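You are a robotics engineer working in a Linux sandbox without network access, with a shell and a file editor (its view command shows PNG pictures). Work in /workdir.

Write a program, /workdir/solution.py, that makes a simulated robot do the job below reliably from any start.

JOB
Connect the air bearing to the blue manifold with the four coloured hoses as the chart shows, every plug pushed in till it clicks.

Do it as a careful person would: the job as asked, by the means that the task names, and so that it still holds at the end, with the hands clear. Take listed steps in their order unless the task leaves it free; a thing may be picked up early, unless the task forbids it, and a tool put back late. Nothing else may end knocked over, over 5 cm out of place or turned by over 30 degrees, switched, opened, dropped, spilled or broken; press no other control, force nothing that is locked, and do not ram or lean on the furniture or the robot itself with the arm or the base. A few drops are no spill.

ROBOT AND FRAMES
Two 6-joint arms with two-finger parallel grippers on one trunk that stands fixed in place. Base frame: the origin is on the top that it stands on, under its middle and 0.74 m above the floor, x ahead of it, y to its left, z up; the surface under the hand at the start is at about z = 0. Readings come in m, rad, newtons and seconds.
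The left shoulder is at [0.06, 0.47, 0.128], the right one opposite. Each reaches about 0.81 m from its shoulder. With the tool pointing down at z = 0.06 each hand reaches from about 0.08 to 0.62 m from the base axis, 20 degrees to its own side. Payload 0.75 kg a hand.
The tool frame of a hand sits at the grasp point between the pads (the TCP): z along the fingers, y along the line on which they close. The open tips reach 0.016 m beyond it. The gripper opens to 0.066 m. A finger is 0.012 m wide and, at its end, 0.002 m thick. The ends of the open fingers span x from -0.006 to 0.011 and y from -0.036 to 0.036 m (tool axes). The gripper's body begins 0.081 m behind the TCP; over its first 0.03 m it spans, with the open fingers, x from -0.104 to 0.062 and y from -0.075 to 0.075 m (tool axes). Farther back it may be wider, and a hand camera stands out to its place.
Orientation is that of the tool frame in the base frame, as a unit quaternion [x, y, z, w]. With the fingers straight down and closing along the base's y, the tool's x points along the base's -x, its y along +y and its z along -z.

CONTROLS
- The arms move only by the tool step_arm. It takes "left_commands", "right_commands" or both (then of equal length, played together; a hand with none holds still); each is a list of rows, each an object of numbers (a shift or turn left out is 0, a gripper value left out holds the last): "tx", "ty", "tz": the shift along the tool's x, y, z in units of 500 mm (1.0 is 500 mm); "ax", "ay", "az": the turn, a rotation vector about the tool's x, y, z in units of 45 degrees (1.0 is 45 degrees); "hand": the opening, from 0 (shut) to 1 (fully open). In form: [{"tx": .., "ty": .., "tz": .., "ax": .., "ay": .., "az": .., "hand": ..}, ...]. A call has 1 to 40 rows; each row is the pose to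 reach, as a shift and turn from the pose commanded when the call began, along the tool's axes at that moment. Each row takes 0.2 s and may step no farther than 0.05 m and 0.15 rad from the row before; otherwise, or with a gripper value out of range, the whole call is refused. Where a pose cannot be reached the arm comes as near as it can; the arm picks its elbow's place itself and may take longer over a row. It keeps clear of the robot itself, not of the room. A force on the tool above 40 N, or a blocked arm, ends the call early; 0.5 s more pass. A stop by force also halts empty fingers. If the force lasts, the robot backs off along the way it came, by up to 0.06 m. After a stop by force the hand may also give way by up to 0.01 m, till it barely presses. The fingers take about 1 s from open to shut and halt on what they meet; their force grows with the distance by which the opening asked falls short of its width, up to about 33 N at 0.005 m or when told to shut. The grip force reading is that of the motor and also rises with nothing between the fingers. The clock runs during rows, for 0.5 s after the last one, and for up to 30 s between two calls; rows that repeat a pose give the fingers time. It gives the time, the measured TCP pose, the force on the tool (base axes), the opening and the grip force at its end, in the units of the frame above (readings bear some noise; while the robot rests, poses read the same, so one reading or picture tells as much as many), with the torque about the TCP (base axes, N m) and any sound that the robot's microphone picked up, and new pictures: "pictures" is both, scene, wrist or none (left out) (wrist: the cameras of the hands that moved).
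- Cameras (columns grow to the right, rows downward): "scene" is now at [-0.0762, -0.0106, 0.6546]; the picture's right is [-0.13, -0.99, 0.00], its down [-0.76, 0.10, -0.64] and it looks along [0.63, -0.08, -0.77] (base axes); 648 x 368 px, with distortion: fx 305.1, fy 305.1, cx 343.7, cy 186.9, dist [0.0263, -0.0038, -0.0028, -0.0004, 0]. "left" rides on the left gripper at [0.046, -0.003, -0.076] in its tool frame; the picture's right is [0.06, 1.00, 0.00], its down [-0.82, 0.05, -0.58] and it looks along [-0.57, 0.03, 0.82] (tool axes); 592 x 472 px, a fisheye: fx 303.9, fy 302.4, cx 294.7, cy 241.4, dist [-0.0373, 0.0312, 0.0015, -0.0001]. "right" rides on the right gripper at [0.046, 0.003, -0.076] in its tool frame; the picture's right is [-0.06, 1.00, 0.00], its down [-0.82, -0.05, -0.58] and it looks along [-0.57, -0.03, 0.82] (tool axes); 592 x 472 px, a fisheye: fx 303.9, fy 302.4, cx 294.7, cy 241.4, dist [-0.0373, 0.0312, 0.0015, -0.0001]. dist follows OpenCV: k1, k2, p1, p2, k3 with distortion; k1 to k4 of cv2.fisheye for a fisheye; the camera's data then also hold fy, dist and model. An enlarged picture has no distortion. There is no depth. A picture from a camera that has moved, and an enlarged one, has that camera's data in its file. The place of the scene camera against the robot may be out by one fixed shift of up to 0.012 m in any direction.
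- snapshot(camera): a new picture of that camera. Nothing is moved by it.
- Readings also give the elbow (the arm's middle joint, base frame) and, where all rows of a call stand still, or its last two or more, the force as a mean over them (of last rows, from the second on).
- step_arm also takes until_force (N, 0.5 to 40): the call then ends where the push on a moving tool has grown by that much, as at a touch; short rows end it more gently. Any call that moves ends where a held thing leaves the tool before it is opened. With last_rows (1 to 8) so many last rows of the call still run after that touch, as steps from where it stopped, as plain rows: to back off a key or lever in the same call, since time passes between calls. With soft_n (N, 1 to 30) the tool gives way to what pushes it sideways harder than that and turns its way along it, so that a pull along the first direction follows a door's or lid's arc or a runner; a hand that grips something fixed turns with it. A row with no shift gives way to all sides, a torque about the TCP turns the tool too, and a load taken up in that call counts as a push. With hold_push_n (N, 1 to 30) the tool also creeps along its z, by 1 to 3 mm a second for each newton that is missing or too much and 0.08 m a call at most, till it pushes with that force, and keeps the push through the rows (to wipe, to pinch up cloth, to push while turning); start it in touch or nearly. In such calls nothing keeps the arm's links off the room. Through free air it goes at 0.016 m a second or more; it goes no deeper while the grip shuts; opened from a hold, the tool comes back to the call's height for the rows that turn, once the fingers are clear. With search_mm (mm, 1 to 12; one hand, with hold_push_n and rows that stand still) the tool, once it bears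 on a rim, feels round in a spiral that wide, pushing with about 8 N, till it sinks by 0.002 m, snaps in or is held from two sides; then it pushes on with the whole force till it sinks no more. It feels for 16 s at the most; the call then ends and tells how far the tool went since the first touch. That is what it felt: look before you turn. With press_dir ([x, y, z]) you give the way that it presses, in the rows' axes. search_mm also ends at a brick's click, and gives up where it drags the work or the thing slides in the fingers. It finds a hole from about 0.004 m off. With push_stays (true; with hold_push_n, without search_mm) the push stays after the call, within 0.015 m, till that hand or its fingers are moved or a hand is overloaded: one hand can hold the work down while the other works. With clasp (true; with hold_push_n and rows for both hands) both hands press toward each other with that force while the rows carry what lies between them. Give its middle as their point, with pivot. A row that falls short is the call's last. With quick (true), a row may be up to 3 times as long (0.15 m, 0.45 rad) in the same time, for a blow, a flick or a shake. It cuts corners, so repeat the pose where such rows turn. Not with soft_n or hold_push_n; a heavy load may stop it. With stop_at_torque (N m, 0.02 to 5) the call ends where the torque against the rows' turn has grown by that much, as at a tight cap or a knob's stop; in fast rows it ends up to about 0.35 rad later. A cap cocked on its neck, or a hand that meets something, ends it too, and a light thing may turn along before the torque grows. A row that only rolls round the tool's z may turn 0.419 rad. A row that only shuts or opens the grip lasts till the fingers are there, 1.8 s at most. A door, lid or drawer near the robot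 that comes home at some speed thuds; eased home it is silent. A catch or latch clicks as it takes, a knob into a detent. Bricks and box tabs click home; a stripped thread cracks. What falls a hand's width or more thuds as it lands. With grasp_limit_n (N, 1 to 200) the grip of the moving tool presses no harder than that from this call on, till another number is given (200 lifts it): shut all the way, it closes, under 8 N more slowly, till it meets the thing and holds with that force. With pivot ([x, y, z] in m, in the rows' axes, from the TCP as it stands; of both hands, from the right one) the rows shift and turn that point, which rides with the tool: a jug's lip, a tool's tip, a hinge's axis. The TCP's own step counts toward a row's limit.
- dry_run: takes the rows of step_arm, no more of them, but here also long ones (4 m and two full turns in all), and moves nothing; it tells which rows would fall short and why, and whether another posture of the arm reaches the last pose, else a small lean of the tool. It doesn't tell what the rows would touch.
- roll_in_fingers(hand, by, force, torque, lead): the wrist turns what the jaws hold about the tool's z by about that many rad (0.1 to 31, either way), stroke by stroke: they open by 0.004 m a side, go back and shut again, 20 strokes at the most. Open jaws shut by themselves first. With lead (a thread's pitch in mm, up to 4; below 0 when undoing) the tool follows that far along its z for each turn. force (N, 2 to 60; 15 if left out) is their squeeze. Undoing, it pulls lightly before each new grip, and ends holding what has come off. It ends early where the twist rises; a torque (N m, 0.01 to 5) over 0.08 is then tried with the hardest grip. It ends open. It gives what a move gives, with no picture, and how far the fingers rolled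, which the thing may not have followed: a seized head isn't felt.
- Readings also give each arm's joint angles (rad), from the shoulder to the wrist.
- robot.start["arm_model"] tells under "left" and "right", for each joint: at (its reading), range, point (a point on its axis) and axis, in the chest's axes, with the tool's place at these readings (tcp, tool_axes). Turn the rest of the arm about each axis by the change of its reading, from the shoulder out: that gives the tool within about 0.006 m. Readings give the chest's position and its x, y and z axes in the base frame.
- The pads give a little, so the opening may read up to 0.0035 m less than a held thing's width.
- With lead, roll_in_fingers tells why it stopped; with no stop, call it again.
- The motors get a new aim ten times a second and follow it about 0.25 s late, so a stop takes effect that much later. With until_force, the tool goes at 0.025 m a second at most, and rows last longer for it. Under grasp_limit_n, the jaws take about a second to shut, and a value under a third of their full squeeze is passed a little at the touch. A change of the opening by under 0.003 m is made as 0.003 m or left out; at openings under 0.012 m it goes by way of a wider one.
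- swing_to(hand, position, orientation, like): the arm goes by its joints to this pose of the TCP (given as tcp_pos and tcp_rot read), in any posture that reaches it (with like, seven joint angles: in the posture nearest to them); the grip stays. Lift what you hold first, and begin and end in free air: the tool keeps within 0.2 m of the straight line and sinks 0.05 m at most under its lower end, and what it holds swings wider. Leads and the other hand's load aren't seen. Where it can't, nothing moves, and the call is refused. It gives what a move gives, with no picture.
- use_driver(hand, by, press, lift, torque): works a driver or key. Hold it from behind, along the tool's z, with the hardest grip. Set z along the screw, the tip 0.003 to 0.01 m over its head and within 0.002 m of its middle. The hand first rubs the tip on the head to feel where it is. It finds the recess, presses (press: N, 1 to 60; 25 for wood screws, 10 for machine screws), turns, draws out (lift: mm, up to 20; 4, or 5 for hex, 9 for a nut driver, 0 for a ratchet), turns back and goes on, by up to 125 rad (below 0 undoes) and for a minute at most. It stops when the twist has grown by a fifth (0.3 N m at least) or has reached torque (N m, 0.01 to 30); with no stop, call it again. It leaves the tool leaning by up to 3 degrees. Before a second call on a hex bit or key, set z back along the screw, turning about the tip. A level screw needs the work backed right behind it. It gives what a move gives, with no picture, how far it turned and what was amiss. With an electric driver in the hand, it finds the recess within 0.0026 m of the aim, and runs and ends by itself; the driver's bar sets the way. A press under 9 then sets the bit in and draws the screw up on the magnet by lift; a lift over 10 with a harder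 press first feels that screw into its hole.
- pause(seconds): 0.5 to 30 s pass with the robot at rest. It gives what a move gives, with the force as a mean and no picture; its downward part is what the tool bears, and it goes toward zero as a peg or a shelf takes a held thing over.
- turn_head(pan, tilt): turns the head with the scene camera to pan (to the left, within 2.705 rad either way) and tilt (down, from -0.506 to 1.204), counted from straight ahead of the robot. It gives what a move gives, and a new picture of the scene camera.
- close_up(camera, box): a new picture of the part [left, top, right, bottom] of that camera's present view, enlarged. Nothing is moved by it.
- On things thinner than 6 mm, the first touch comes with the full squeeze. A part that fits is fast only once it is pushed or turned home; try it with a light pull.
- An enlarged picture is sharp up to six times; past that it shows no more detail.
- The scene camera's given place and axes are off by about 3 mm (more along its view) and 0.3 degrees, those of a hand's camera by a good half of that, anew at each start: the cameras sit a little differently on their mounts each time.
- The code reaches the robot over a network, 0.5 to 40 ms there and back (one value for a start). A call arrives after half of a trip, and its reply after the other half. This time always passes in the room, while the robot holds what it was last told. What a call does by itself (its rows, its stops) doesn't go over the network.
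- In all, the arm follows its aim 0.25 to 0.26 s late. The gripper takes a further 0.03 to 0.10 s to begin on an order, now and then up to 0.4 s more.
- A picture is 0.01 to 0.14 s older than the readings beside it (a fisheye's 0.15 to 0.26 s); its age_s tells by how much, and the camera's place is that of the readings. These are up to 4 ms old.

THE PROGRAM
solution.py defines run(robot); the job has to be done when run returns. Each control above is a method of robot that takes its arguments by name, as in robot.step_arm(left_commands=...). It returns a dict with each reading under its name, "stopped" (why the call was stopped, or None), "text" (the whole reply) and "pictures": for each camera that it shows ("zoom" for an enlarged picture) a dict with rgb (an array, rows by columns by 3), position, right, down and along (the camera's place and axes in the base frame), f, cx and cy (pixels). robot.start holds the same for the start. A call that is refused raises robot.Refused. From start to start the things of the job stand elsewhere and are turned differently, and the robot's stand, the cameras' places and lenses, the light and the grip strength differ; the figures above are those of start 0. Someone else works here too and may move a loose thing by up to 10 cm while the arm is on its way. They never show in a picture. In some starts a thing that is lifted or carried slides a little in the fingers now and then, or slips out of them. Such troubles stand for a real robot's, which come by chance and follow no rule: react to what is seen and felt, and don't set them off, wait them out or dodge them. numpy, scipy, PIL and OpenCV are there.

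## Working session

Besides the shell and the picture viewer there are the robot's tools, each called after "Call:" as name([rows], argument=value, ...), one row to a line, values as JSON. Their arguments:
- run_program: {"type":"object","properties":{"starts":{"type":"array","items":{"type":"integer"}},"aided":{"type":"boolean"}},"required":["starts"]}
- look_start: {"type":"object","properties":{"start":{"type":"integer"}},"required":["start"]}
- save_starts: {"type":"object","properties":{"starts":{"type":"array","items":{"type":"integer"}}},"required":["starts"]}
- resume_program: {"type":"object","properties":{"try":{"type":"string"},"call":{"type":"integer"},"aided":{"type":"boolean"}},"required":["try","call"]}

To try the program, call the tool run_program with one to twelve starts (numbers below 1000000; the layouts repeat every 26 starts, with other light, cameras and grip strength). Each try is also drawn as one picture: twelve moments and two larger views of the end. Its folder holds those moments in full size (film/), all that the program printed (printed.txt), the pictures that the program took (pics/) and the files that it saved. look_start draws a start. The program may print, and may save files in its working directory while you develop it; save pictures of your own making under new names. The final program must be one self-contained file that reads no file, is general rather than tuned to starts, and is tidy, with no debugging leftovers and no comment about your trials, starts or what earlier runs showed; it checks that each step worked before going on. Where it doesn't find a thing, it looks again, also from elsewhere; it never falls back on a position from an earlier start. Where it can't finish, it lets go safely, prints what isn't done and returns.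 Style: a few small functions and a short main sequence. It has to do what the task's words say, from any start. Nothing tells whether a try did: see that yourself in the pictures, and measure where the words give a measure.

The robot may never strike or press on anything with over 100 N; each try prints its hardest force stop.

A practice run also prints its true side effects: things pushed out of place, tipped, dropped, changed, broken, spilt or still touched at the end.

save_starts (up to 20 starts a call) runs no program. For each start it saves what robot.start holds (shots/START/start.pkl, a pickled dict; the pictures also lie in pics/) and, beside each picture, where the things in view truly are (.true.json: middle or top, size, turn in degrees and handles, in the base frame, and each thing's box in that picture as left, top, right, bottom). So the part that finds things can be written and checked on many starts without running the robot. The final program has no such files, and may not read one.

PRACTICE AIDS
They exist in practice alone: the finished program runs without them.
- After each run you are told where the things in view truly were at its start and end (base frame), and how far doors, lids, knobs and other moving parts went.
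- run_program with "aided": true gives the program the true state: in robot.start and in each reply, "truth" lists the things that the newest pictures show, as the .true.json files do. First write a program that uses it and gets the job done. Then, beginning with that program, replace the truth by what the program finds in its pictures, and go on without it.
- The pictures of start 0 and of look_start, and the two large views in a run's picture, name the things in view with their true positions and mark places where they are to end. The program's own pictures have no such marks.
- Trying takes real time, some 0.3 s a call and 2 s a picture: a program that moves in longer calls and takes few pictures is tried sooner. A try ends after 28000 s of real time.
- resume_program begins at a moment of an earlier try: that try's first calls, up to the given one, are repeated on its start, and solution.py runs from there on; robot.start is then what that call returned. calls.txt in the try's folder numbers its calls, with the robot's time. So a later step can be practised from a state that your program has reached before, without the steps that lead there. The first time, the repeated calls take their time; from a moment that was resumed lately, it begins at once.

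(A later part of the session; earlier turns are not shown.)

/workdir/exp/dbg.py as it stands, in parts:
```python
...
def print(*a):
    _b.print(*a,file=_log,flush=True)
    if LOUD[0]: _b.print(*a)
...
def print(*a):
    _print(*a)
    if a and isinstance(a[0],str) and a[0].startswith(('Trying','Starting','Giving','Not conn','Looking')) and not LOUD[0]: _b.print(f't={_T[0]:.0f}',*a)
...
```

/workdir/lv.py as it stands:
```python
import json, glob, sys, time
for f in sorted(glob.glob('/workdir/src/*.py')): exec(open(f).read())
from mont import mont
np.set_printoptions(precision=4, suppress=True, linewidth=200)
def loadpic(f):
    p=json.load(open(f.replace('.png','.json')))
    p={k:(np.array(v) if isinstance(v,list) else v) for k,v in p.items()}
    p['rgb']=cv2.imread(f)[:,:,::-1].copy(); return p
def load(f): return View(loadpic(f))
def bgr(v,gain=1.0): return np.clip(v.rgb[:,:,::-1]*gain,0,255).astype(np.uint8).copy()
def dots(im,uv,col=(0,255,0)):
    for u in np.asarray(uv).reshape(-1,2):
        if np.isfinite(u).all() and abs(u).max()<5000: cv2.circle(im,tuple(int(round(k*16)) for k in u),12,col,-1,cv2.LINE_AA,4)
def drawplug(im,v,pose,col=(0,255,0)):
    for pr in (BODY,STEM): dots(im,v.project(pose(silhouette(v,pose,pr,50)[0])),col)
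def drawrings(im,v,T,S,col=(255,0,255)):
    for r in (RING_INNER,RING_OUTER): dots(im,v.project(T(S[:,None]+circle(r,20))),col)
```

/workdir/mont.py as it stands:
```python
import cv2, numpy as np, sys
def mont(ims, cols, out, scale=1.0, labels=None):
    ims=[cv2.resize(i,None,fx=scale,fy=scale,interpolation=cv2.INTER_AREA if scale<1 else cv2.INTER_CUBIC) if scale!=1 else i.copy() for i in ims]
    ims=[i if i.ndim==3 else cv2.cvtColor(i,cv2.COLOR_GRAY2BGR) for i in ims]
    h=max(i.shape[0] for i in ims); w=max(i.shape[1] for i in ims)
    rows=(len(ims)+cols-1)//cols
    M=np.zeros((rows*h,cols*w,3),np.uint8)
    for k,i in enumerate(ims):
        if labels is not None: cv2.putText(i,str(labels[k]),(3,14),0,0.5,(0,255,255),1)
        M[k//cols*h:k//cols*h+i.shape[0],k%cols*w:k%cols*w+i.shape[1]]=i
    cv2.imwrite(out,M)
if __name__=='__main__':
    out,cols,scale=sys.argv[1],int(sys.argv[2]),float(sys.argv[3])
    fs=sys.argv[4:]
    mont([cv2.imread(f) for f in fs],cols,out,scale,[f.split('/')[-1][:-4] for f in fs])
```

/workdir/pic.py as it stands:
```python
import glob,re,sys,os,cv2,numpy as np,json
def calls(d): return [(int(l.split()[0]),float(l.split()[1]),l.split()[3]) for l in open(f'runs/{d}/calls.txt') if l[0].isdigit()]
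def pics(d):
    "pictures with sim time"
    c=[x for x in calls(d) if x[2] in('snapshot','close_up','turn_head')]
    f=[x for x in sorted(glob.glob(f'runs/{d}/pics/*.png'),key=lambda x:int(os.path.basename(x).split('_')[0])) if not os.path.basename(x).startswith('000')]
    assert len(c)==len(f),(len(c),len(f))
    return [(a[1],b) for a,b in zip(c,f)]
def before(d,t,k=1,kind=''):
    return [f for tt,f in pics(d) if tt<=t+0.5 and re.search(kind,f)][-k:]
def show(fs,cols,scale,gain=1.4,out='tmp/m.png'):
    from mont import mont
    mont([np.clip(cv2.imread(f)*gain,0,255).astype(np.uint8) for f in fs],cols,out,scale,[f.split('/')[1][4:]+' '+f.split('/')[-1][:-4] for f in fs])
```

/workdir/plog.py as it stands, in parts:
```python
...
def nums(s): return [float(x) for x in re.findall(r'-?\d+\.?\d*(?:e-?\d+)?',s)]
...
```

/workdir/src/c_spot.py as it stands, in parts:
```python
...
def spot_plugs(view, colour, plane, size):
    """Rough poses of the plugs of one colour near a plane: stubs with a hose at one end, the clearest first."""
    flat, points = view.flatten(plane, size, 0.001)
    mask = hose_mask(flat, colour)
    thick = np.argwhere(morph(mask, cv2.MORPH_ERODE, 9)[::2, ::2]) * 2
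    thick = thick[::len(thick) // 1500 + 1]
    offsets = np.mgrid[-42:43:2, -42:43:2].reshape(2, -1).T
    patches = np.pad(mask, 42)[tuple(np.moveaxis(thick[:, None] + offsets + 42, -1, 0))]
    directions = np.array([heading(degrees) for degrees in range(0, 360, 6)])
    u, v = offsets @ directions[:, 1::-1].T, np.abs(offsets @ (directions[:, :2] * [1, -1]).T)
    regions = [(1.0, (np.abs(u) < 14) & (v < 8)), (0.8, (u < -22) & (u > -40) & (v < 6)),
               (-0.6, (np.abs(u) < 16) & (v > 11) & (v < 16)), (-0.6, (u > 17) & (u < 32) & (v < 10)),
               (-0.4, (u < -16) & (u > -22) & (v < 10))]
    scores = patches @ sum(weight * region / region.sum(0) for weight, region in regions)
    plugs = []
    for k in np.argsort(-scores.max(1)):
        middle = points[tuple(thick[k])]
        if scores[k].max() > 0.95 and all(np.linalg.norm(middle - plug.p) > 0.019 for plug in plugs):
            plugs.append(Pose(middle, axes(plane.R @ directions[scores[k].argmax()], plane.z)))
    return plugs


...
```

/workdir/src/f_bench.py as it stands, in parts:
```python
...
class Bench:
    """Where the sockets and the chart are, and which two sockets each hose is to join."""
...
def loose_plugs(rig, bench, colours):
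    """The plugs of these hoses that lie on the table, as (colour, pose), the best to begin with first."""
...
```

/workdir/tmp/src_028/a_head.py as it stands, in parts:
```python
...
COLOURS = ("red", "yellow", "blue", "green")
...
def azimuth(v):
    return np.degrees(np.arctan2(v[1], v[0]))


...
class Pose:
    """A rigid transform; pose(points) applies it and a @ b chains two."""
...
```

View /workdir/tmp/m.png

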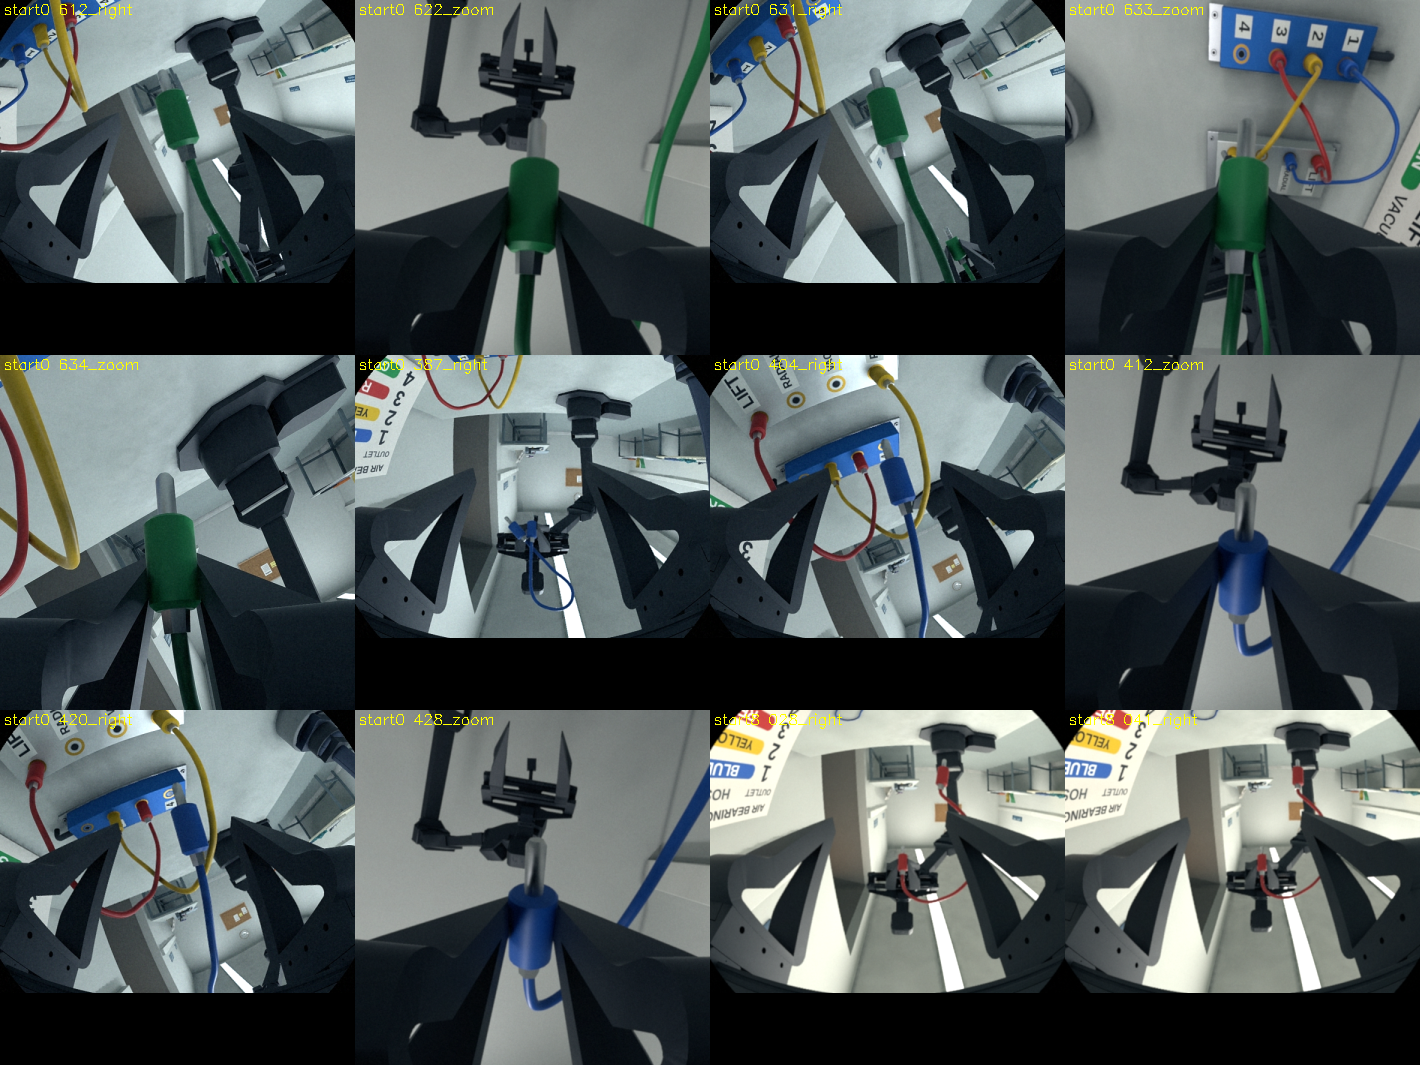

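```bash
cd /workdir && tail -75 runs/031_start8/log.txt | cut -c1-190 | grep -v "^pic"; python3 -c "
from pic import *
Q=pics('031_start8'); R=pics('031_start4')
show([Q[i][1] for i in (248,255,256,260,261,262)],3,0.8)
"
```

```text
    press left step 4 lead 17 F [ 1.2  5.4 19. ]
    look left off [  0.   -0.4 -11.6] tilt [-0.3  0.6] q [0.77 0.42] E [ 0.5 -0.6 -3.8] lean 47 p [ 4.5 -0.1  5. ]
t=529.6 l [0.199 0.032 0.062] err [ 0.4 -2.4  4.1] 0.4° F [1.2, 5.1, 21.0] op 0.0144 q [ 1.4   0.44 -1.83]
    press left step 4 lead 21 F [ 1.2  5.1 21. ]
    look left off [  0.1  -0.7 -11.9] tilt [-0.   0.6] q [0.8  0.62] E [ 0.3 -0.3 -4.4] lean 48 p [ 4.5 -0.1  5. ]
   >> step_arm ['heard: snap']
t=530.9 l [0.199 0.032 0.058] err [-0.6 -2.3 -0.2] 0.8° F [2.8, -3.3, 17.6] op 0.0144 q [ 1.49  0.44 -1.93]
    press left step 4 lead 21 F [ 2.8 -3.3 17.6]
    locate left [-8. -1.  2.]
    look left off [  0.3   0.7 -15.8] tilt [0.5 3.6] q [0.66 0.17] E [ 0.5 -0.5 -4.2] lean 52 p [4.  0.2 4.9]
t=533.6 l [0.199 0.033 0.058] err [ -1.5   7.8 -21.2] 2.7° F [0.7, -5.6, -3.2] op 0.0144 q [ 1.33  0.44 -1.76]
    press left step -21 lead -1 F [ 0.7 -5.6 -3.2]
    look left off [ -0.1   2.3 -15.9] tilt [-0.3  5.6] q [0.74 0.37] E [ 0.7 -0.5 -4.3] lean 51 p [3.9 0.1 5.6]
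    look right off [-0.2  2.2 -9.8] tilt [0.3 5.1] q [0.71 0.27] E [-3.8  0.   3.6] lean 42 p [5.4 1.9 3.6]
t=535.0 r [ 0.241 -0.079  0.055] err [ 1.3 -2.1  2.7] 1.0° F [-6.2, -14.3, 14.8] op 0.0141 q [ 1.1   0.4  -1.63]
    press right step 4 lead 7 F [ -6.2 -14.3  14.8]
    look right off [ -0.1   1.4 -10.7] tilt [-0.1 -0.4] q [0.57 0.5 ] E [-1.9  0.   3.5] lean 42 p [5.6 1.2 3.4]
t=536.4 r [ 0.241 -0.077  0.054] err [1.4 3.9 3.5] 0.3° F [0.3, -5.7, 15.9] op 0.0138 q [ 1.13  0.39 -1.66]
    press right step 4 lead 10 F [ 0.3 -5.7 15.9]
    look right off [ -0.3   1.3 -10.8] tilt [-0.6 -1.4] q [0.64 0.41] E [-1.5  0.1  3.5] lean 43 p [5.8 1.5 2.5]
t=537.6 r [ 0.24  -0.077  0.054] err [0.  3.2 3.8] 0.9° F [3.0, -1.9, 16.9] op 0.0134 q [ 1.24  0.39 -1.79]
    press right step 4 lead 14 F [ 3.  -1.9 16.9]
    look right off [ -0.2   1.4 -10.8] tilt [ 0.3 -0.9] q [0.71 0.38] E [-1.6  0.1  3.6] lean 45 p [5.3 1.7 2.1]
t=538.9 r [ 0.24  -0.077  0.054] err [-0.5  2.4  4.1] 0.6° F [-1.6, -2.3, 19.7] op 0.0134 q [ 1.32  0.39 -1.87]
    press right step 4 lead 18 F [-1.6 -2.3 19.7]
    look right off [ -0.2   1.  -10.7] tilt [ 0.7 -1.6] q [0.69 0.42] E [-1.2  0.1  3.6] lean 46 p [5.3 1.5 2. ]
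t=540.1 r [ 0.239 -0.076  0.055] err [-0.6  2.9  4.3] 1.2° F [0.8, 0.9, 21.1] op 0.0134 q [ 1.47  0.4  -2.02]
    press right step 4 lead 23 F [ 0.8  0.9 21.1]
    look right off [ -0.1   1.5 -10.8] tilt [1.3 0.1] q [0.67 0.42] E [-1.5  0.1  3.6] lean 46 p [5.2 1.3 1.8]
t=541.4 r [ 0.239 -0.076  0.054] err [-0.3  0.7  3. ] 0.5° F [-3.9, -3.1, 26.4] op 0.0134 q [ 1.48  0.42 -2.02]
    press right step 4 lead 26 F [-3.9 -3.1 26.4]
    look right off [ -0.2   1.3 -11.6] tilt [0.7 0.1] q [0.64 0.4 ] E [-1.1  0.2  3.7] lean 47 p [5.5 1.6 1.6]
t=542.6 r [ 0.239 -0.076  0.053] err [0.6 2.  3. ] 0.6° F [-2.9, -3.0, 29.2] op 0.0128 q [ 1.51  0.42 -2.05]
    press right step 4 lead 29 F [-2.9 -3.  29.2]
    look right off [ -0.    2.1 -12.5] tilt [0.7 0.5] q [0.67 0.41] E [-1.6  0.1  3.8] lean 47 p [4.8 1.5 1.3]
t=543.7 r [ 0.239 -0.076  0.051] err [-0.4 -0.5 -2. ] 0.3° F [-6.5, -4.2, 24.2] op 0.0125 q [ 1.48  0.43 -2.02]
    press right step 0 lead 27 F [-6.5 -4.2 24.2]
    look right off [ -0.4   0.3 -14.1] tilt [ 0.1 -1.6] q [0.57 0.25] E [-0.8  0.2  3.7] lean 48 p [5.3 1.6 0.6]
t=545.0 r [ 0.239 -0.076  0.051] err [0.9 2.7 4. ] 0.2° F [-3.1, -2.4, 31.9] op 0.0125 q [ 1.55  0.44 -2.09]
    press right step 4 lead 31 F [-3.1 -2.4 31.9]
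    look right off [ -0.2   0.  -14. ] tilt [ 0.5 -0.2] q [0.48 0.23] E [-0.7  0.1  3.7] lean 48 p [ 5.4  1.8 -0.1]
t=546.0 r [ 0.239 -0.076  0.051] err [-0.2  0.3 -0. ] 0.3° F [-1.1, 0.3, 30.2] op 0.0125 q [ 1.57  0.45 -2.11]
    press right step 0 lead 31 F [-1.1  0.3 30.2]
    look right off [ -0.2   0.4 -14.2] tilt [0.6 0.4] q [0.55 0.26] E [-1.2  0.1  3.8] lean 48 p [5.4 1.5 0.1]
t=547.1 r [ 0.239 -0.076  0.051] err [-0.2 -0.3  0. ] 0.3° F [-3.3, 2.0, 23.9] op 0.0125 q [ 1.56  0.45 -2.1 ]
    press right step 0 lead 31 F [-3.3  2.  23.9]
    look right off [ -0.4   0.2 -14.1] tilt [0.2 0.8] q [0.52 0.27] E [-1.9  0.1  3.7] lean 48 p [ 5.6  1.6 -0.3]
t=548.4 r [ 0.239 -0.076  0.051] err [0.8 0.1 4. ] 0.5° F [-7.3, -6.8, 31.5] op 0.0125 q [ 1.55  0.45 -2.09]
    press right step 4 lead 35 F [-7.3 -6.8 31.5]
    locate right [-11.   6.  -6.]
    look right off [ -0.4   0.7 -14. ] tilt [-0.1  2. ] q [0.53 0.21] E [-3.7 -0.   3.7] lean 49 p [ 5.5  1.8 -0.1]
   >> step_arm ['stopped in row 2 (right hand): the force on the tool passed its limit at 47 N (the readings are from after the stop); the commanded pose is now the measured one']
Starting over: a move was stopped (stopped in row 2 (right hand): the force on the tool passed its limit at 47 N (the readings are from after the stop); the commanded pose is now the measure
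   >> step_arm ['stopped in row 3 (right hand): the force on the tool passed its limit at 53 N (the readings are from after the stop); the commanded pose is now the measured one']
Giving up: a move was stopped (stopped in row 3 (right hand): the force on the tool passed its limit at 53 N (the readings are from after the stop); the commanded pose is now the measured on
Not connected: green
```

View /workdir/tmp/m.png

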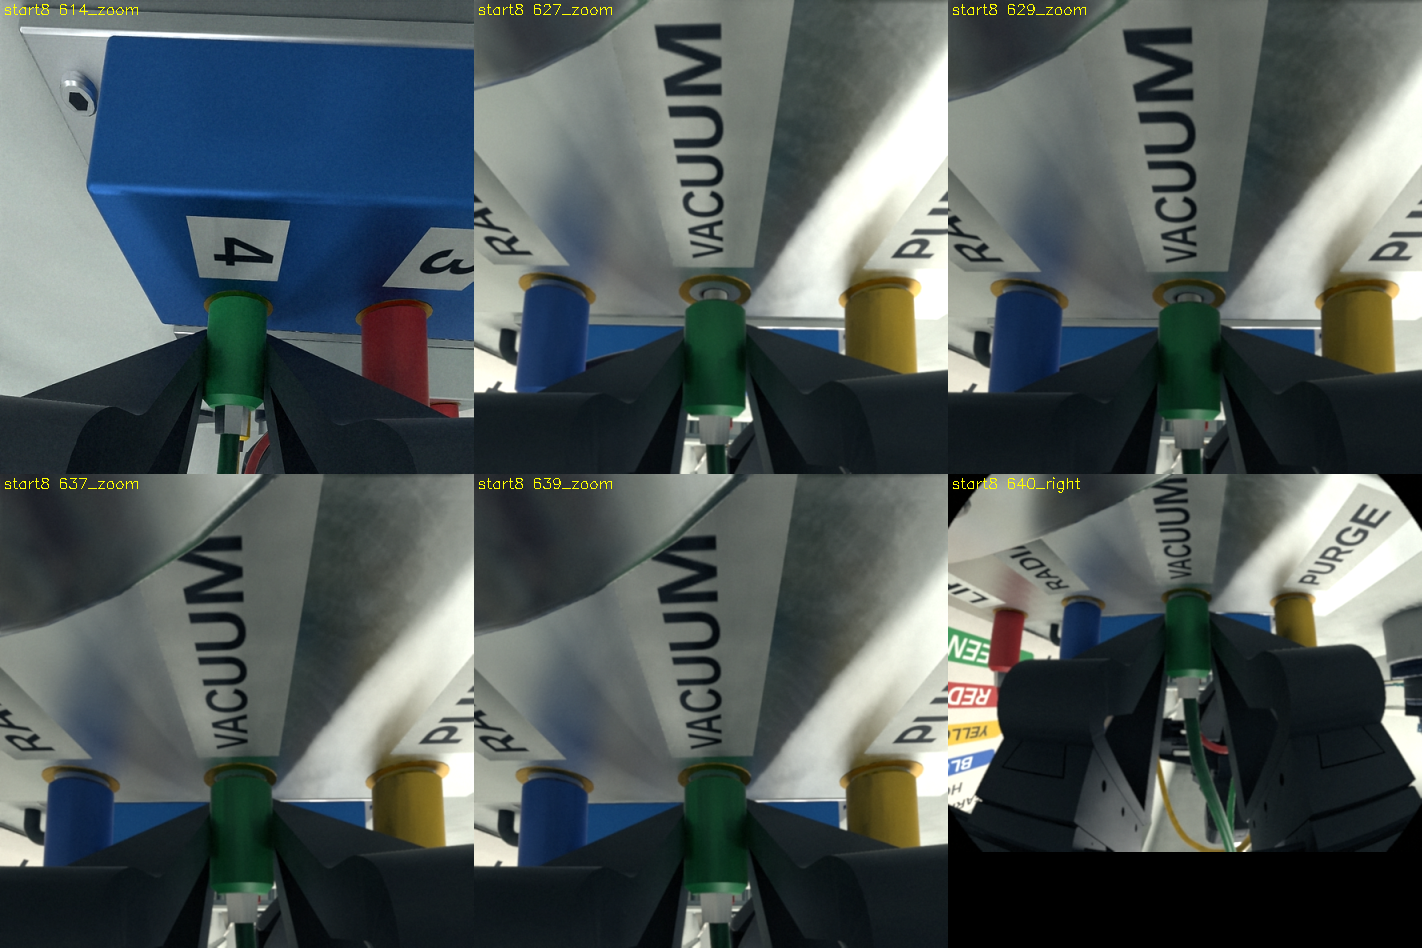

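```bash
cd /workdir && ls runs/031_start8/film runs/031_start8 | head -40; cat > st.py <<'EOF'
import sys,glob,numpy as np
from plog import nums
rows=[]
for d in sorted(glob.glob(f'runs/{sys.argv[1]}_start*')):
    L=open(d+'/log.txt').read().split('\n'); snap=False; F=[]; last=None
    for l in L:
        w=l.split()
        if l.startswith('====='): col=w[1]
        if w[:1]==['press']: F.append(nums(l)[4])
        if 'snap' in l: snap=True
        if w[:1]==['look']:
            n=nums(l); lean=np.radians(n[10]); along=n[11]*np.sin(lean)+n[13]*np.cos(lean)
            if snap:
                rows.append((along,f'{d[9:]} {col} {w[1][0]} along {along:.1f} lean {n[10]:.0f} p {n[11:14]} depth {last[2]}->{n[2]} Fmax {max(F):.0f} n {len(F)}')); snap=False; F=[]
            last=n
for a,b in sorted(rows): print(b)
EOF
python3 st.py 031
```

```text
runs/031_start8:
calls.txt
film
film.png
log.txt
pics
printed.txt
solution.py

runs/031_start8/film:
00_0s.png
01_24s.png
02_48s.png
03_83s.png
04_106s.png
05_132s.png
06_166s.png
07_210s.png
08_260s.png
09_360s.png
10_446s.png
11_551s.png
start1 blue l along 1.8 lean 52 p [1.9, -1.1, 0.5] depth -14.1->-15.1 Fmax 17 n 15
start6 blue l along 3.1 lean 44 p [1.4, 1.0, 2.9] depth -11.3->-15.4 Fmax 16 n 12
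start3 yellow r along 3.9 lean 48 p [6.7, 1.5, -1.6] depth -13.6->-14.5 Fmax 26 n 8
start0 yellow r along 4.3 lean 50 p [2.8, -1.5, 3.3] depth -11.6->-15.6 Fmax 15 n 5
start0 blue l along 4.4 lean 52 p [2.5, -0.2, 3.9] depth -12.4->-15.3 Fmax 19 n 14
start8 yellow r along 4.8 lean 52 p [4.8, 1.8, 1.6] depth -11.8->-15.0 Fmax 24 n 7
start8 blue r along 4.8 lean 47 p [6.1, 2.2, 0.5] depth -12.2->-15.0 Fmax 26 n 8
start18 blue r along 4.9 lean 49 p [4.8, -0.6, 1.9] depth -11.8->-15.9 Fmax 29 n 10
start6 green l along 5.0 lean 54 p [3.8, 1.1, 3.3] depth -11.7->-15.5 Fmax 22 n 14
start6 blue r along 5.1 lean 40 p [3.0, -0.6, 4.1] depth -11.8->-14.0 Fmax 24 n 8
start0 yellow l along 5.1 lean 55 p [3.5, -0.3, 3.9] depth -11.5->-15.9 Fmax 17 n 17
start3 green l along 5.2 lean 51 p [3.9, 0.0, 3.5] depth -11.5->-15.8 Fmax 24 n 12
start18 blue l along 5.4 lean 47 p [4.9, 1.9, 2.6] depth -12.0->-17.1 Fmax 30 n 19
start2 green l along 5.4 lean 48 p [3.1, -1.3, 4.6] depth -12.3->-16.4 Fmax 19 n 16
start18 red l along 5.5 lean 52 p [3.8, 1.0, 4.1] depth -12.0->-15.7 Fmax 18 n 13
start8 yellow l along 5.5 lean 53 p [4.2, 0.2, 3.6] depth -12.0->-16.1 Fmax 18 n 12
start1 green r along 5.6 lean 49 p [5.4, 1.5, 2.3] depth -11.9->-15.9 Fmax 23 n 8
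start6 red r along 5.6 lean 60 p [3.8, -0.3, 4.6] depth -10.9->-16.2 Fmax 26 n 9
start6 yellow l along 5.6 lean 50 p [3.2, 1.3, 4.9] depth -11.8->-16.0 Fmax 19 n 12
start3 blue r along 5.6 lean 50 p [1.8, 1.2, 6.6] depth -12.2->-16.7 Fmax 18 n 5
start3 yellow l along 5.7 lean 47 p [3.7, -0.4, 4.4] depth -11.8->-15.9 Fmax 18 n 14
start3 red l along 5.7 lean 54 p [3.5, -0.3, 4.9] depth -12.3->-15.7 Fmax 20 n 18
start1 yellow r along 5.8 lean 57 p [4.6, 1.8, 3.5] depth -11.8->-16.5 Fmax 19 n 5
start1 red r along 5.8 lean 49 p [3.7, 2.0, 4.6] depth -11.8->-16.5 Fmax 15 n 6
start4 blue r along 5.8 lean 46 p [3.4, 1.7, 4.9] depth -11.7->-12.6 Fmax 16 n 6
start8 blue l along 6.1 lean 48 p [5.0, 0.2, 3.6] depth -12.2->-16.7 Fmax 20 n 13
start1 yellow l along 6.2 lean 51 p [3.8, -0.6, 5.1] depth -11.9->-16.0 Fmax 18 n 12
start8 green l along 6.2 lean 52 p [4.0, 0.2, 4.9] depth -11.9->-15.8 Fmax 21 n 14
start2 yellow l along 6.3 lean 51 p [4.4, -1.7, 4.6] depth -12.1->-16.0 Fmax 20 n 17
start8 red l along 6.4 lean 50 p [4.8, 0.1, 4.2] depth -12.1->-15.9 Fmax 16 n 13
start1 green l along 6.4 lean 53 p [5.4, -0.5, 3.5] depth -10.3->-15.9 Fmax 26 n 16
start18 yellow r along 6.4 lean 44 p [4.7, -0.5, 4.4] depth -12.2->-15.9 Fmax 18 n 7
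start3 red r along 6.5 lean 51 p [5.1, 1.3, 4.0] depth -12.5->-16.8 Fmax 22 n 8
start3 blue l along 6.6 lean 47 p [4.6, -0.4, 4.7] depth -11.7->-15.7 Fmax 16 n 15
start1 red l along 6.6 lean 52 p [4.8, -0.7, 4.6] depth -11.9->-16.0 Fmax 20 n 14
start18 green l along 6.8 lean 56 p [4.4, 1.5, 5.7] depth -11.7->-16.1 Fmax 23 n 15
start4 yellow l along 6.8 lean 54 p [4.6, 0.3, 5.3] depth -11.7->-15.7 Fmax 20 n 13
start4 blue l along 6.9 lean 48 p [4.8, 0.0, 5.0] depth -11.7->-15.6 Fmax 20 n 14
start3 green r along 6.9 lean 52 p [6.2, 1.4, 3.3] depth -12.4->-16.6 Fmax 17 n 7
start6 yellow r along 7.0 lean 48 p [4.4, -0.7, 5.6] depth -11.8->-15.9 Fmax 21 n 7
start4 red l along 7.0 lean 48 p [5.4, 0.2, 4.5] depth -11.9->-14.8 Fmax 18 n 13
start2 blue l along 7.2 lean 38 p [6.0, -1.6, 4.4] depth -12.2->-16.2 Fmax 21 n 18
start0 red r along 7.2 lean 47 p [6.2, -1.8, 3.9] depth -11.7->-15.7 Fmax 20 n 8
start1 blue r along 7.2 lean 42 p [5.2, 1.8, 5.0] depth -12.2->-16.0 Fmax 25 n 8
start6 green r along 7.2 lean 50 p [5.8, -0.3, 4.3] depth -12.1->-17.0 Fmax 18 n 5
start0 blue r along 7.3 lean 58 p [4.7, -1.9, 6.2] depth -11.4->-15.7 Fmax 22 n 7
start2 red r along 7.4 lean 49 p [6.1, 0.5, 4.2] depth -12.2->-15.7 Fmax 22 n 8
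start18 yellow l along 7.4 lean 50 p [6.2, 1.8, 4.1] depth -12.0->-15.9 Fmax 23 n 13
start6 red l along 7.4 lean 50 p [5.9, 0.9, 4.5] depth -12.1->-15.6 Fmax 18 n 13
start0 red l along 7.6 lean 51 p [6.1, -0.3, 4.5] depth -12.3->-15.9 Fmax 18 n 14
start8 red r along 7.6 lean 48 p [6.6, 1.4, 4.0] depth -11.3->-16.6 Fmax 27 n 9
start0 green r along 7.6 lean 47 p [7.5, -2.2, 3.1] depth -11.5->-16.0 Fmax 17 n 5
start0 green l along 7.7 lean 47 p [6.3, -0.7, 4.5] depth -12.1->-16.3 Fmax 21 n 15
start4 green l along 7.7 lean 50 p [5.5, 0.1, 5.4] depth -12.3->-16.0 Fmax 22 n 13
start2 yellow r along 7.8 lean 52 p [3.3, 0.4, 8.4] depth -12.2->-15.9 Fmax 20 n 7
start18 red r along 7.9 lean 47 p [7.7, -0.7, 3.3] depth -12.1->-15.7 Fmax 18 n 7
start2 red l along 7.9 lean 47 p [5.3, -1.6, 5.9] depth -12.1->-16.0 Fmax 19 n 13
start4 green r along 7.9 lean 50 p [5.8, 1.9, 5.4] depth -12.2->-16.2 Fmax 17 n 7
start2 blue r along 7.9 lean 48 p [6.1, 0.7, 5.1] depth -11.9->-16.1 Fmax 18 n 6
start2 green r along 8.2 lean 52 p [8.1, 0.6, 3.0] depth -12.1->-16.4 Fmax 19 n 6
start4 red r along 8.7 lean 43 p [5.6, 2.0, 6.7] depth -11.9->-16.0 Fmax 16 n 6
start4 yellow r along 9.1 lean 46 p [6.8, 1.5, 6.0] depth -12.1->-16.0 Fmax 16 n 6
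start18 green r along 11.5 lean 52 p [4.1, -0.5, 13.4] depth -12.0->-16.1 Fmax 16 n 5
```

View /workdir/runs/031_start8/film.png

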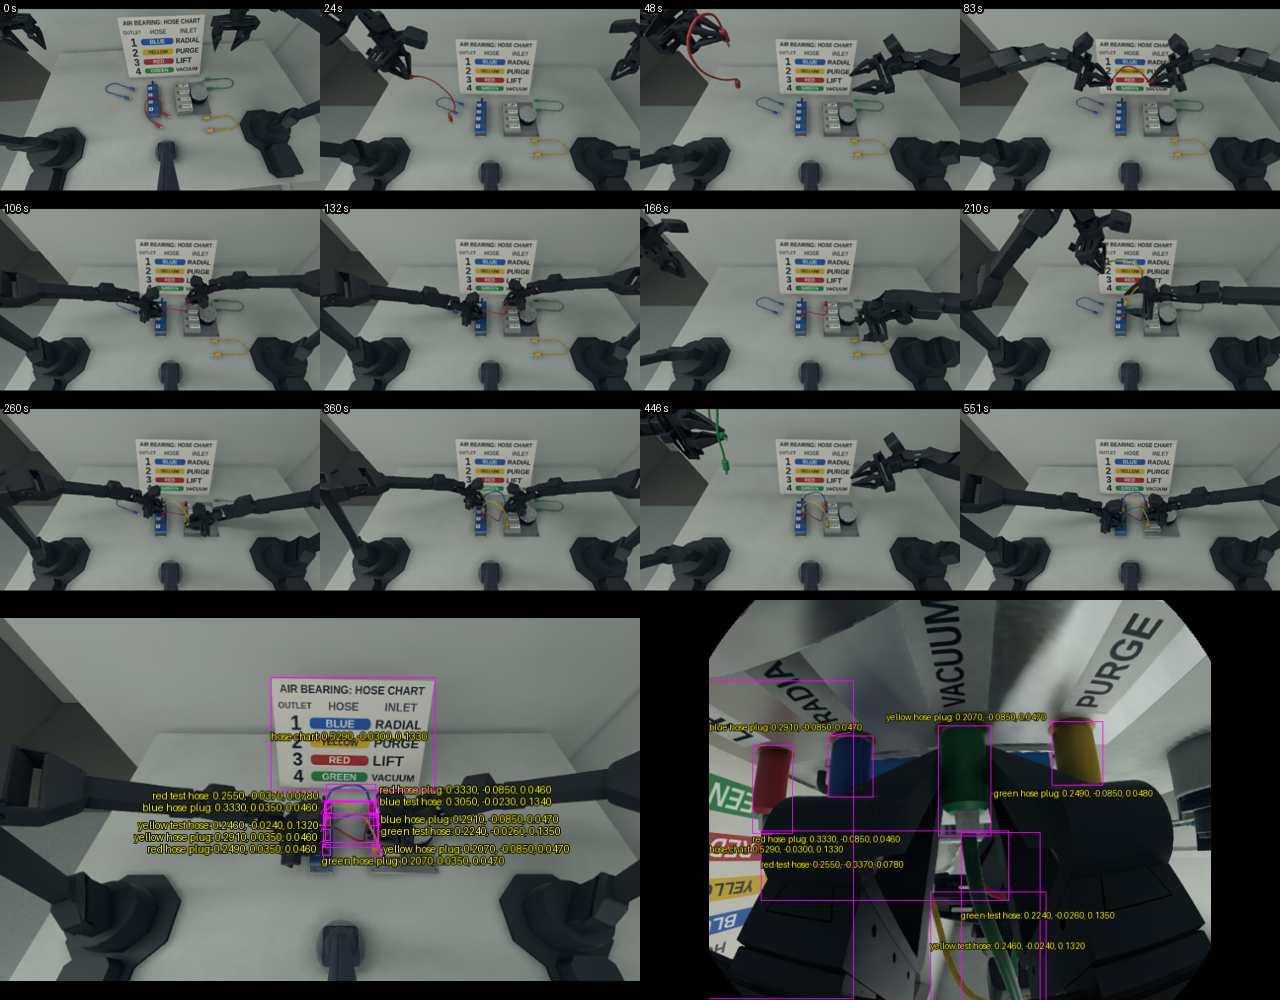

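```bash
cd /workdir && sed -n '/do not come to sit/,/held_plug/p' runs/031_start4/log.txt | grep -vE "^t=.* r " | cut -c1-230 | head -70; python3 -c "
from pic import *
R=pics('031_start4')
show([R[i][1] for i in (214,216,219,222,225,228)],3,0.75)
"
```

```text
Starting over: the blue plugs do not come to sit well in the fingers.
t=515.5 l [0.25  0.081 0.295] err [-2.4  2.4 -5.1] 0.7° F [-0.3, -0.6, -6.2] op 0.0654 q [ 0.84  0.81 -1.09]
    grip right 0.0405 0.1
t=525.8 l [0.276 0.451 0.323] err [-4.3  0.9  2.8] 1.3° F [-5.0, -0.5, -8.4] op 0.0654 q [ 0.02  1.9  -0.62]
pic 214 scene
pic 215 scene
    loose_plugs [('blue', [0.144, -0.232], 180), ('blue', [0.18, -0.236], -12), ('green', [0.476, -0.202], 120), ('green', [0.42, -0.236], 126)]
===== blue
pic 216 right
    fit_plug [ 0.168 -0.216  0.008] [ 0.994 -0.1    0.04 ] q 0.16
    fit_plug [ 0.174 -0.221  0.023] [ 0.969 -0.247  0.001] q 0.11
    fit_plug [ 0.161 -0.213 -0.019] [ 0.994 -0.108  0.001] q 0.16
Starting over: the blue plug is not where it was expected.
t=537.9 l [0.28  0.451 0.322] err [-0.4  0.6  1.6] 0.3° F [-0.7, 0.5, 1.5] op 0.0654 q [-0.    1.89 -0.6 ]
pic 217 scene
pic 218 scene
    loose_plugs [('blue', [0.144, -0.234], 180), ('blue', [0.18, -0.236], -12), ('blue', [0.468, 0.17], 90), ('blue', [0.466, 0.14], -90), ('green', [0.476, -0.202], 120), ('green', [0.42, -0.236], 120)]
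===== blue
pic 219 right
    fit_plug [ 0.134 -0.214  0.006] [-0.99  -0.052 -0.13 ] q 0.28
    fit_plug [ 0.129 -0.219  0.026] [-0.997 -0.041 -0.061] q 0.13
    fit_plug [ 0.137 -0.215 -0.015] [-0.971 -0.24  -0.012] q 0.13
Starting over: the blue plug is not where it was expected.
t=545.6 l [0.28  0.45  0.321] err [0.3 0.  0.7] 0.3° F [-0.1, 0.3, 4.1] op 0.0654 q [-0.    1.89 -0.61]
pic 220 scene
pic 221 scene
    loose_plugs [('blue', [0.144, -0.232], 180), ('blue', [0.18, -0.236], -12), ('green', [0.422, -0.236], 120), ('green', [0.476, -0.202], 120)]
===== blue
pic 222 right
    fit_plug [ 0.17  -0.219  0.013] [ 0.977 -0.207 -0.04 ] q 0.19
    fit_plug [ 0.177 -0.222  0.022] [ 0.968 -0.251 -0.008] q 0.08
    fit_plug [ 0.162 -0.215 -0.009] [ 0.969 -0.202 -0.141] q 0.19
Starting over: the blue plug is not where it was expected.
t=557.5 l [0.28 0.45 0.32] err [ 0.4 -0.1 -0.5] 0.2° F [0.5, -0.4, 2.5] op 0.0654 q [-0.    1.88 -0.61]
pic 223 scene
pic 224 scene
    loose_plugs [('blue', [0.146, -0.236], 180), ('blue', [0.18, -0.236], 0), ('blue', [0.468, 0.17], 90), ('blue', [0.466, 0.14], -90), ('green', [0.476, -0.202], 120), ('green', [0.42, -0.236], 126)]
===== blue
pic 225 right
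    fit_plug [ 0.13  -0.215  0.006] [-1.     0.02   0.011] q 0.17
    fit_plug [ 0.126 -0.216  0.025] [-0.999  0.006  0.043] q 0.14
    fit_plug [ 0.134 -0.215 -0.014] [-0.939 -0.339  0.052] q 0.20
Starting over: the blue plug is not where it was expected.
t=565.4 l [0.28  0.45  0.319] err [ 0.3  0.2 -0.9] 0.2° F [0.0, 0.7, -1.9] op 0.0654 q [ 0.    1.88 -0.61]
pic 226 scene
pic 227 scene
    loose_plugs [('blue', [0.146, -0.236], 180), ('blue', [0.176, -0.232], -66), ('blue', [0.468, 0.17], 90), ('blue', [0.466, 0.14], -90), ('green', [0.42, -0.236], 120), ('green', [0.476, -0.202], 120)]
===== blue
pic 228 right
    fit_plug [ 0.172 -0.219  0.017] [ 0.983 -0.181 -0.008] q 0.12
    fit_plug [ 0.163 -0.212  0.007] [ 0.396 -0.906 -0.152] q 0.70
    find_plug [ 0.163 -0.212  0.007] [ 0.396 -0.906 -0.152] moved [-13.  20.  -1.]
pic 229 right
    fit_plug [ 0.165 -0.221  0.008] [ 0.38  -0.9   -0.213] q 0.71
    find_plug [ 0.165 -0.221  0.008] [ 0.38  -0.9   -0.213] moved [ 2. -9.  1.]
pic 230 right
    fit_plug [ 0.168 -0.223  0.008] [ 0.382 -0.901 -0.206] q 0.69
    find_plug [ 0.168 -0.223  0.008] [ 0.382 -0.901 -0.206] moved [ 3. -2.  1.]
pic 231 right
    fit_plug [ 0.169 -0.223  0.01 ] [ 0.376 -0.894 -0.242] q 0.74
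    find_plug [ 0.169 -0.223  0.01 ] [ 0.376 -0.894 -0.242] moved [1. 0. 2.]
    grip right 0.0144 33.1
pic 232 right
    fit_plug [ 0.254 -0.212  0.413] [ 0.024 -0.057 -0.998] q 0.29
    fit_plug [ 0.254 -0.211  0.418] [-0.006 -0.46  -0.888] q 0.71
    held_plug right p [-1.5  1.6  8.4] z [ 0.991 -0.001  0.132] lean 82 above -1.5 ok False
```

View /workdir/tmp/m.png

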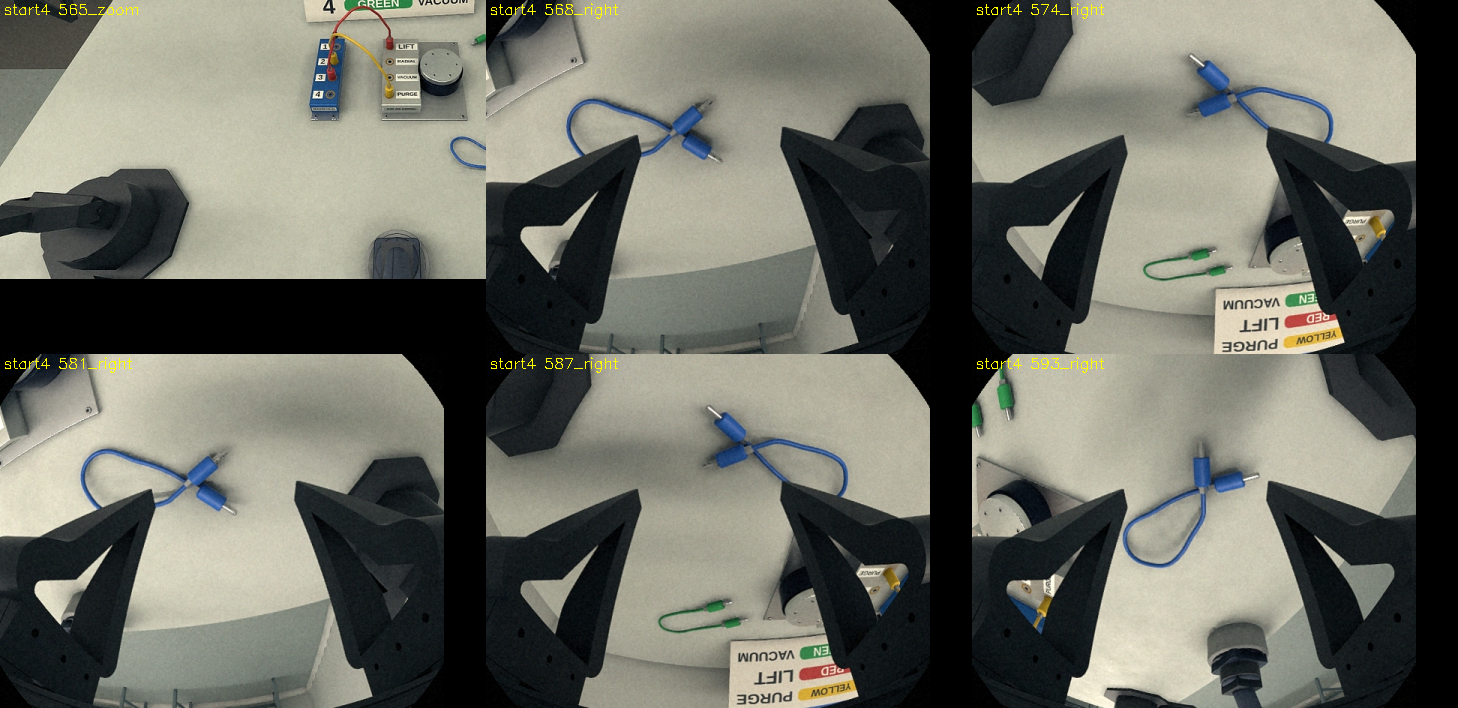

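```bash
cd /workdir && ls survey/0 survey/8 shots/0 shots/0/pics; cat t22.py; cat shots/0/pics/*scene*.true.json | head -c 900; for f in survey/0/*.json; do python3 -c "
import json,sys; d=json.load(open('$f')); print('$f',{k:d[k] for k in d if k in('f','cx','cy','along','box')})"; done
```

```text
shots/0:
pics
start.pkl

shots/0/pics:
000_left.json
000_left.png
000_left.true.json
000_right.json
000_right.png
000_right.true.json
000_scene.json
000_scene.png
000_scene.true.json

survey/0:
000_left.json
000_left.png
000_right.json
000_right.png
000_scene.json
000_scene.png
002_scene.json
002_scene.png
003_zoom.json
003_zoom.png
004_zoom.json
004_zoom.png
005_zoom.json
005_zoom.png
006_zoom.json
006_zoom.png

survey/8:
000_left.json
000_left.png
000_right.json
000_right.png
000_scene.json
000_scene.png
002_scene.json
002_scene.png
003_zoom.json
003_zoom.png
004_zoom.json
004_zoom.png
005_zoom.json
005_zoom.png
006_zoom.json
006_zoom.png
from lv import *
class R:
    def __init__(s,d): s.f=iter(sorted(glob.glob(d+'/00[2-6]*.png')))
    def call(s,*a,**k): return {'pictures':{'scene':loadpic(next(s.f))}}
    def zoom(s,*a): s.last=load(next(s.f)); return s.last
ims=[];names=[]
for k in map(int,sys.argv[1:]):
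    r=R(f'survey/{k}'); b=Bench(r,0,0); views=[]
    z=r.zoom; r.zoom=lambda *a:(views.append(z(*a)) or views[-1])
    P=loose_plugs(r,b,list(COLOURS)); print(k,[(c,*(p.p[:2]*100).round().astype(int).tolist()) for c,p in P])
    for v,y in zip(views,(0.24,-0.3)):
        flat,pts=v.flatten(Pose([0.29,y,0.008]),(0.62,0.66),0.001)
        m={c:hose_mask(flat,c)&(b.room(pts)>0.01) for c in COLOURS}
        for c in COLOURS:
            others=sum(m.values())>m[c]
            n=(others & (morph(m[c], cv2.MORPH_CLOSE, 3) == 0) & (bridged(m[c]) > 0)).sum()
            if n: print('    ',c,n)
        if y>0:
            im=np.clip(flat[:,:,::-1]*1.3,0,255).astype(np.uint8); ims.append(im[150:560,100:520].copy()); names.append(k)
mont(ims,4,'tmp/m.png',1.1,[str(n) for n in names])
{"time_s": 0.0, "things": [{"name": "blue test hose", "centre": [0.381, 0.255, 0.006], "corners": [[0.444, 0.223, 0.008], [0.367, 0.301, 0.003], [0.33, 0.271, 0.008], [0.41, 0.189, 0.009]], "top_z": 0.009, "box": [196, 199, 245, 240]}, {"name": "blue hose plug", "centre": [0.427, 0.173, 0.008], "size": [0.016, 0.016, 0.051], "yaw": 36.0, "tilt": 88, "foot_top_z": [-0.002, 0.018], "box": [243, 196, 260, 209]}, {"name": "blue hose plug", "centre": [0.459, 0.204, 0.008], "size": [0.016, 0.016, 0.051], "yaw": 37.0, "tilt": 90, "foot_top_z": [-0.001, 0.017], "box": [232, 188, 249, 200]}, {"name": "yellow test hose", "centre": [0.245, -0.347, 0.004], "corners": [[0.275, -0.387, 0.003], [0.257, -0.273, 0.008], [0.196, -0.29, 0.008], [0.233, -0.399, 0.003]], "top_z": 0.008, "box": [438, 227, 493, 264]}, {"name": "yellow hose plug", "centre": [0.189, -0.268, 0.008], "size": [0.016, 0.016, 0.051],survey/0/000_left.json {'along': [0.5645, 0.0427, -0.8243], 'f': 303.9, 'cx': 294.7, 'cy': 241.4}
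survey/0/000_right.json {'along': [0.5629, -0.0395, -0.8256], 'f': 303.9, 'cx': 294.7, 'cy': 241.4}
survey/0/000_scene.json {'along': [0.6342, -0.0803, -0.769], 'f': 305.1, 'cx': 343.7, 'cy': 186.9}
survey/0/002_scene.json {'along': [0.5835, -0.0004, -0.8121], 'f': 305.1, 'cx': 343.7, 'cy': 186.9}
survey/0/003_zoom.json {'along': [0.5835, -0.0004, -0.8121], 'f': 762.3, 'cx': 325.4, 'cy': 104.5}
survey/0/004_zoom.json {'along': [0.5835, -0.0004, -0.8121], 'f': 499.5, 'cx': 543.6, 'cy': 96.1}
survey/0/005_zoom.json {'along': [0.5835, -0.0004, -0.8121], 'f': 499.5, 'cx': 100.6, 'cy': 96.1}
survey/0/006_zoom.json {'along': [0.5835, -0.0004, -0.8121], 'f': 690.6, 'cx': 325.2, 'cy': 390.2}
```

```bash
cd /workdir && cp -r src tmp/src_031 && python3 - <<'EOF'
import re
p='src/c_spot.py'; s=open(p).read()
old=s[s.index("    regions = [(1.0"):s.index("    plugs = []\n    for k in")]
new='''    body, hose, flanks, ahead, collar = (patches @ (region / region.sum(0)) for region in (
        (np.abs(u) < 14) & (v < 8), (u < -22) & (u > -40) & (v < 6), (np.abs(u) < 16) & (v > 11) & (v < 16),
        (u > 17) & (u < 32) & (v < 10), (u < -16) & (u > -22) & (v < 10)))
    scores = body + 0.8 * np.minimum(hose, 0.9 - hose) - 0.6 * flanks - 0.6 * ahead - 0.4 * collar
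'''
s=s.replace(old,new); open(p,'w').write(s)
EOF
cat > t23.py <<'EOF'
from lv import *
from pic import pics
class R:
    def __init__(s,d): s.f=iter([f'{d}/00{k}.png' for k in ('2_scene','3_zoom','6_zoom','4_zoom','5_zoom')])
    def call(s,*a,**k): return {'pictures':{'scene':loadpic(next(s.f))}}
    def zoom(s,*a): s.last=load(next(s.f)); return s.last
def one(k):
    r=R(f'survey/{k}'); b=Bench(r,0,0)
    P=loose_plugs(r,b,list(COLOURS))
    T=[t for t in json.load(open(f'shots/{k}/pics/000_scene.true.json'))['things'] if 'plug' in t['name']]
    e=[min((np.linalg.norm(p.p[:2]-t['centre'][:2]) for t in T if c in t['name']),default=1) for c,p in P]
    return f"{k} n={len(P)} T={len(T)} "+' '.join(f'{c[0]}{x*1000:.0f}/{azimuth(p.z):.0f}' for (c,p),x in zip(P,e))
if __name__=='__main__':
    from multiprocessing import Pool
    for l in Pool(4).map(one,range(26)): print(l)
    Q=pics('031_start4')
    for i in (215,218,221,227):
        print([(p.p[:2].round(3).tolist(),round(azimuth(p.z))) for p in spot_plugs(load(Q[i][1]),'blue',Pose([0.29,-0.3,0.008]),(0.62,0.66))])
    for i in (216,219,222,225,228):
        print([(p.p[:2].round(3).tolist(),round(azimuth(p.z))) for p in spot_plugs(load(Q[i][1]),'blue',Pose([0.16,-0.22,0.008]),(0.17,0.17))])
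EOF
nproc; time python3 t23.py
```

```text
2multiprocessing.pool.RemoteTraceback: 
"""
Traceback (most recent call last):
  File "/workdir/t23.py", line 8, in one
    r=R(f'survey/{k}'); b=Bench(r,0,0)
                          ~~~~~^^^^^^^
  File "<string>", line 28, in __init__
  File "<string>", line 48, in read_chart
lv.Setback: the chart and the labels cannot be read
"""

The above exception was the direct cause of the following exception:

Traceback (most recent call last):
  File "/workdir/t23.py", line 15, in <module>
    for l in Pool(4).map(one,range(26)): print(l)
             ~~~~~~~~~~~^^^^^^^^^^^^^^^
lv.Setback: the chart and the labels cannot be read

real	0m28.611s
user	0m54.617s
sys	0m1.378s
```

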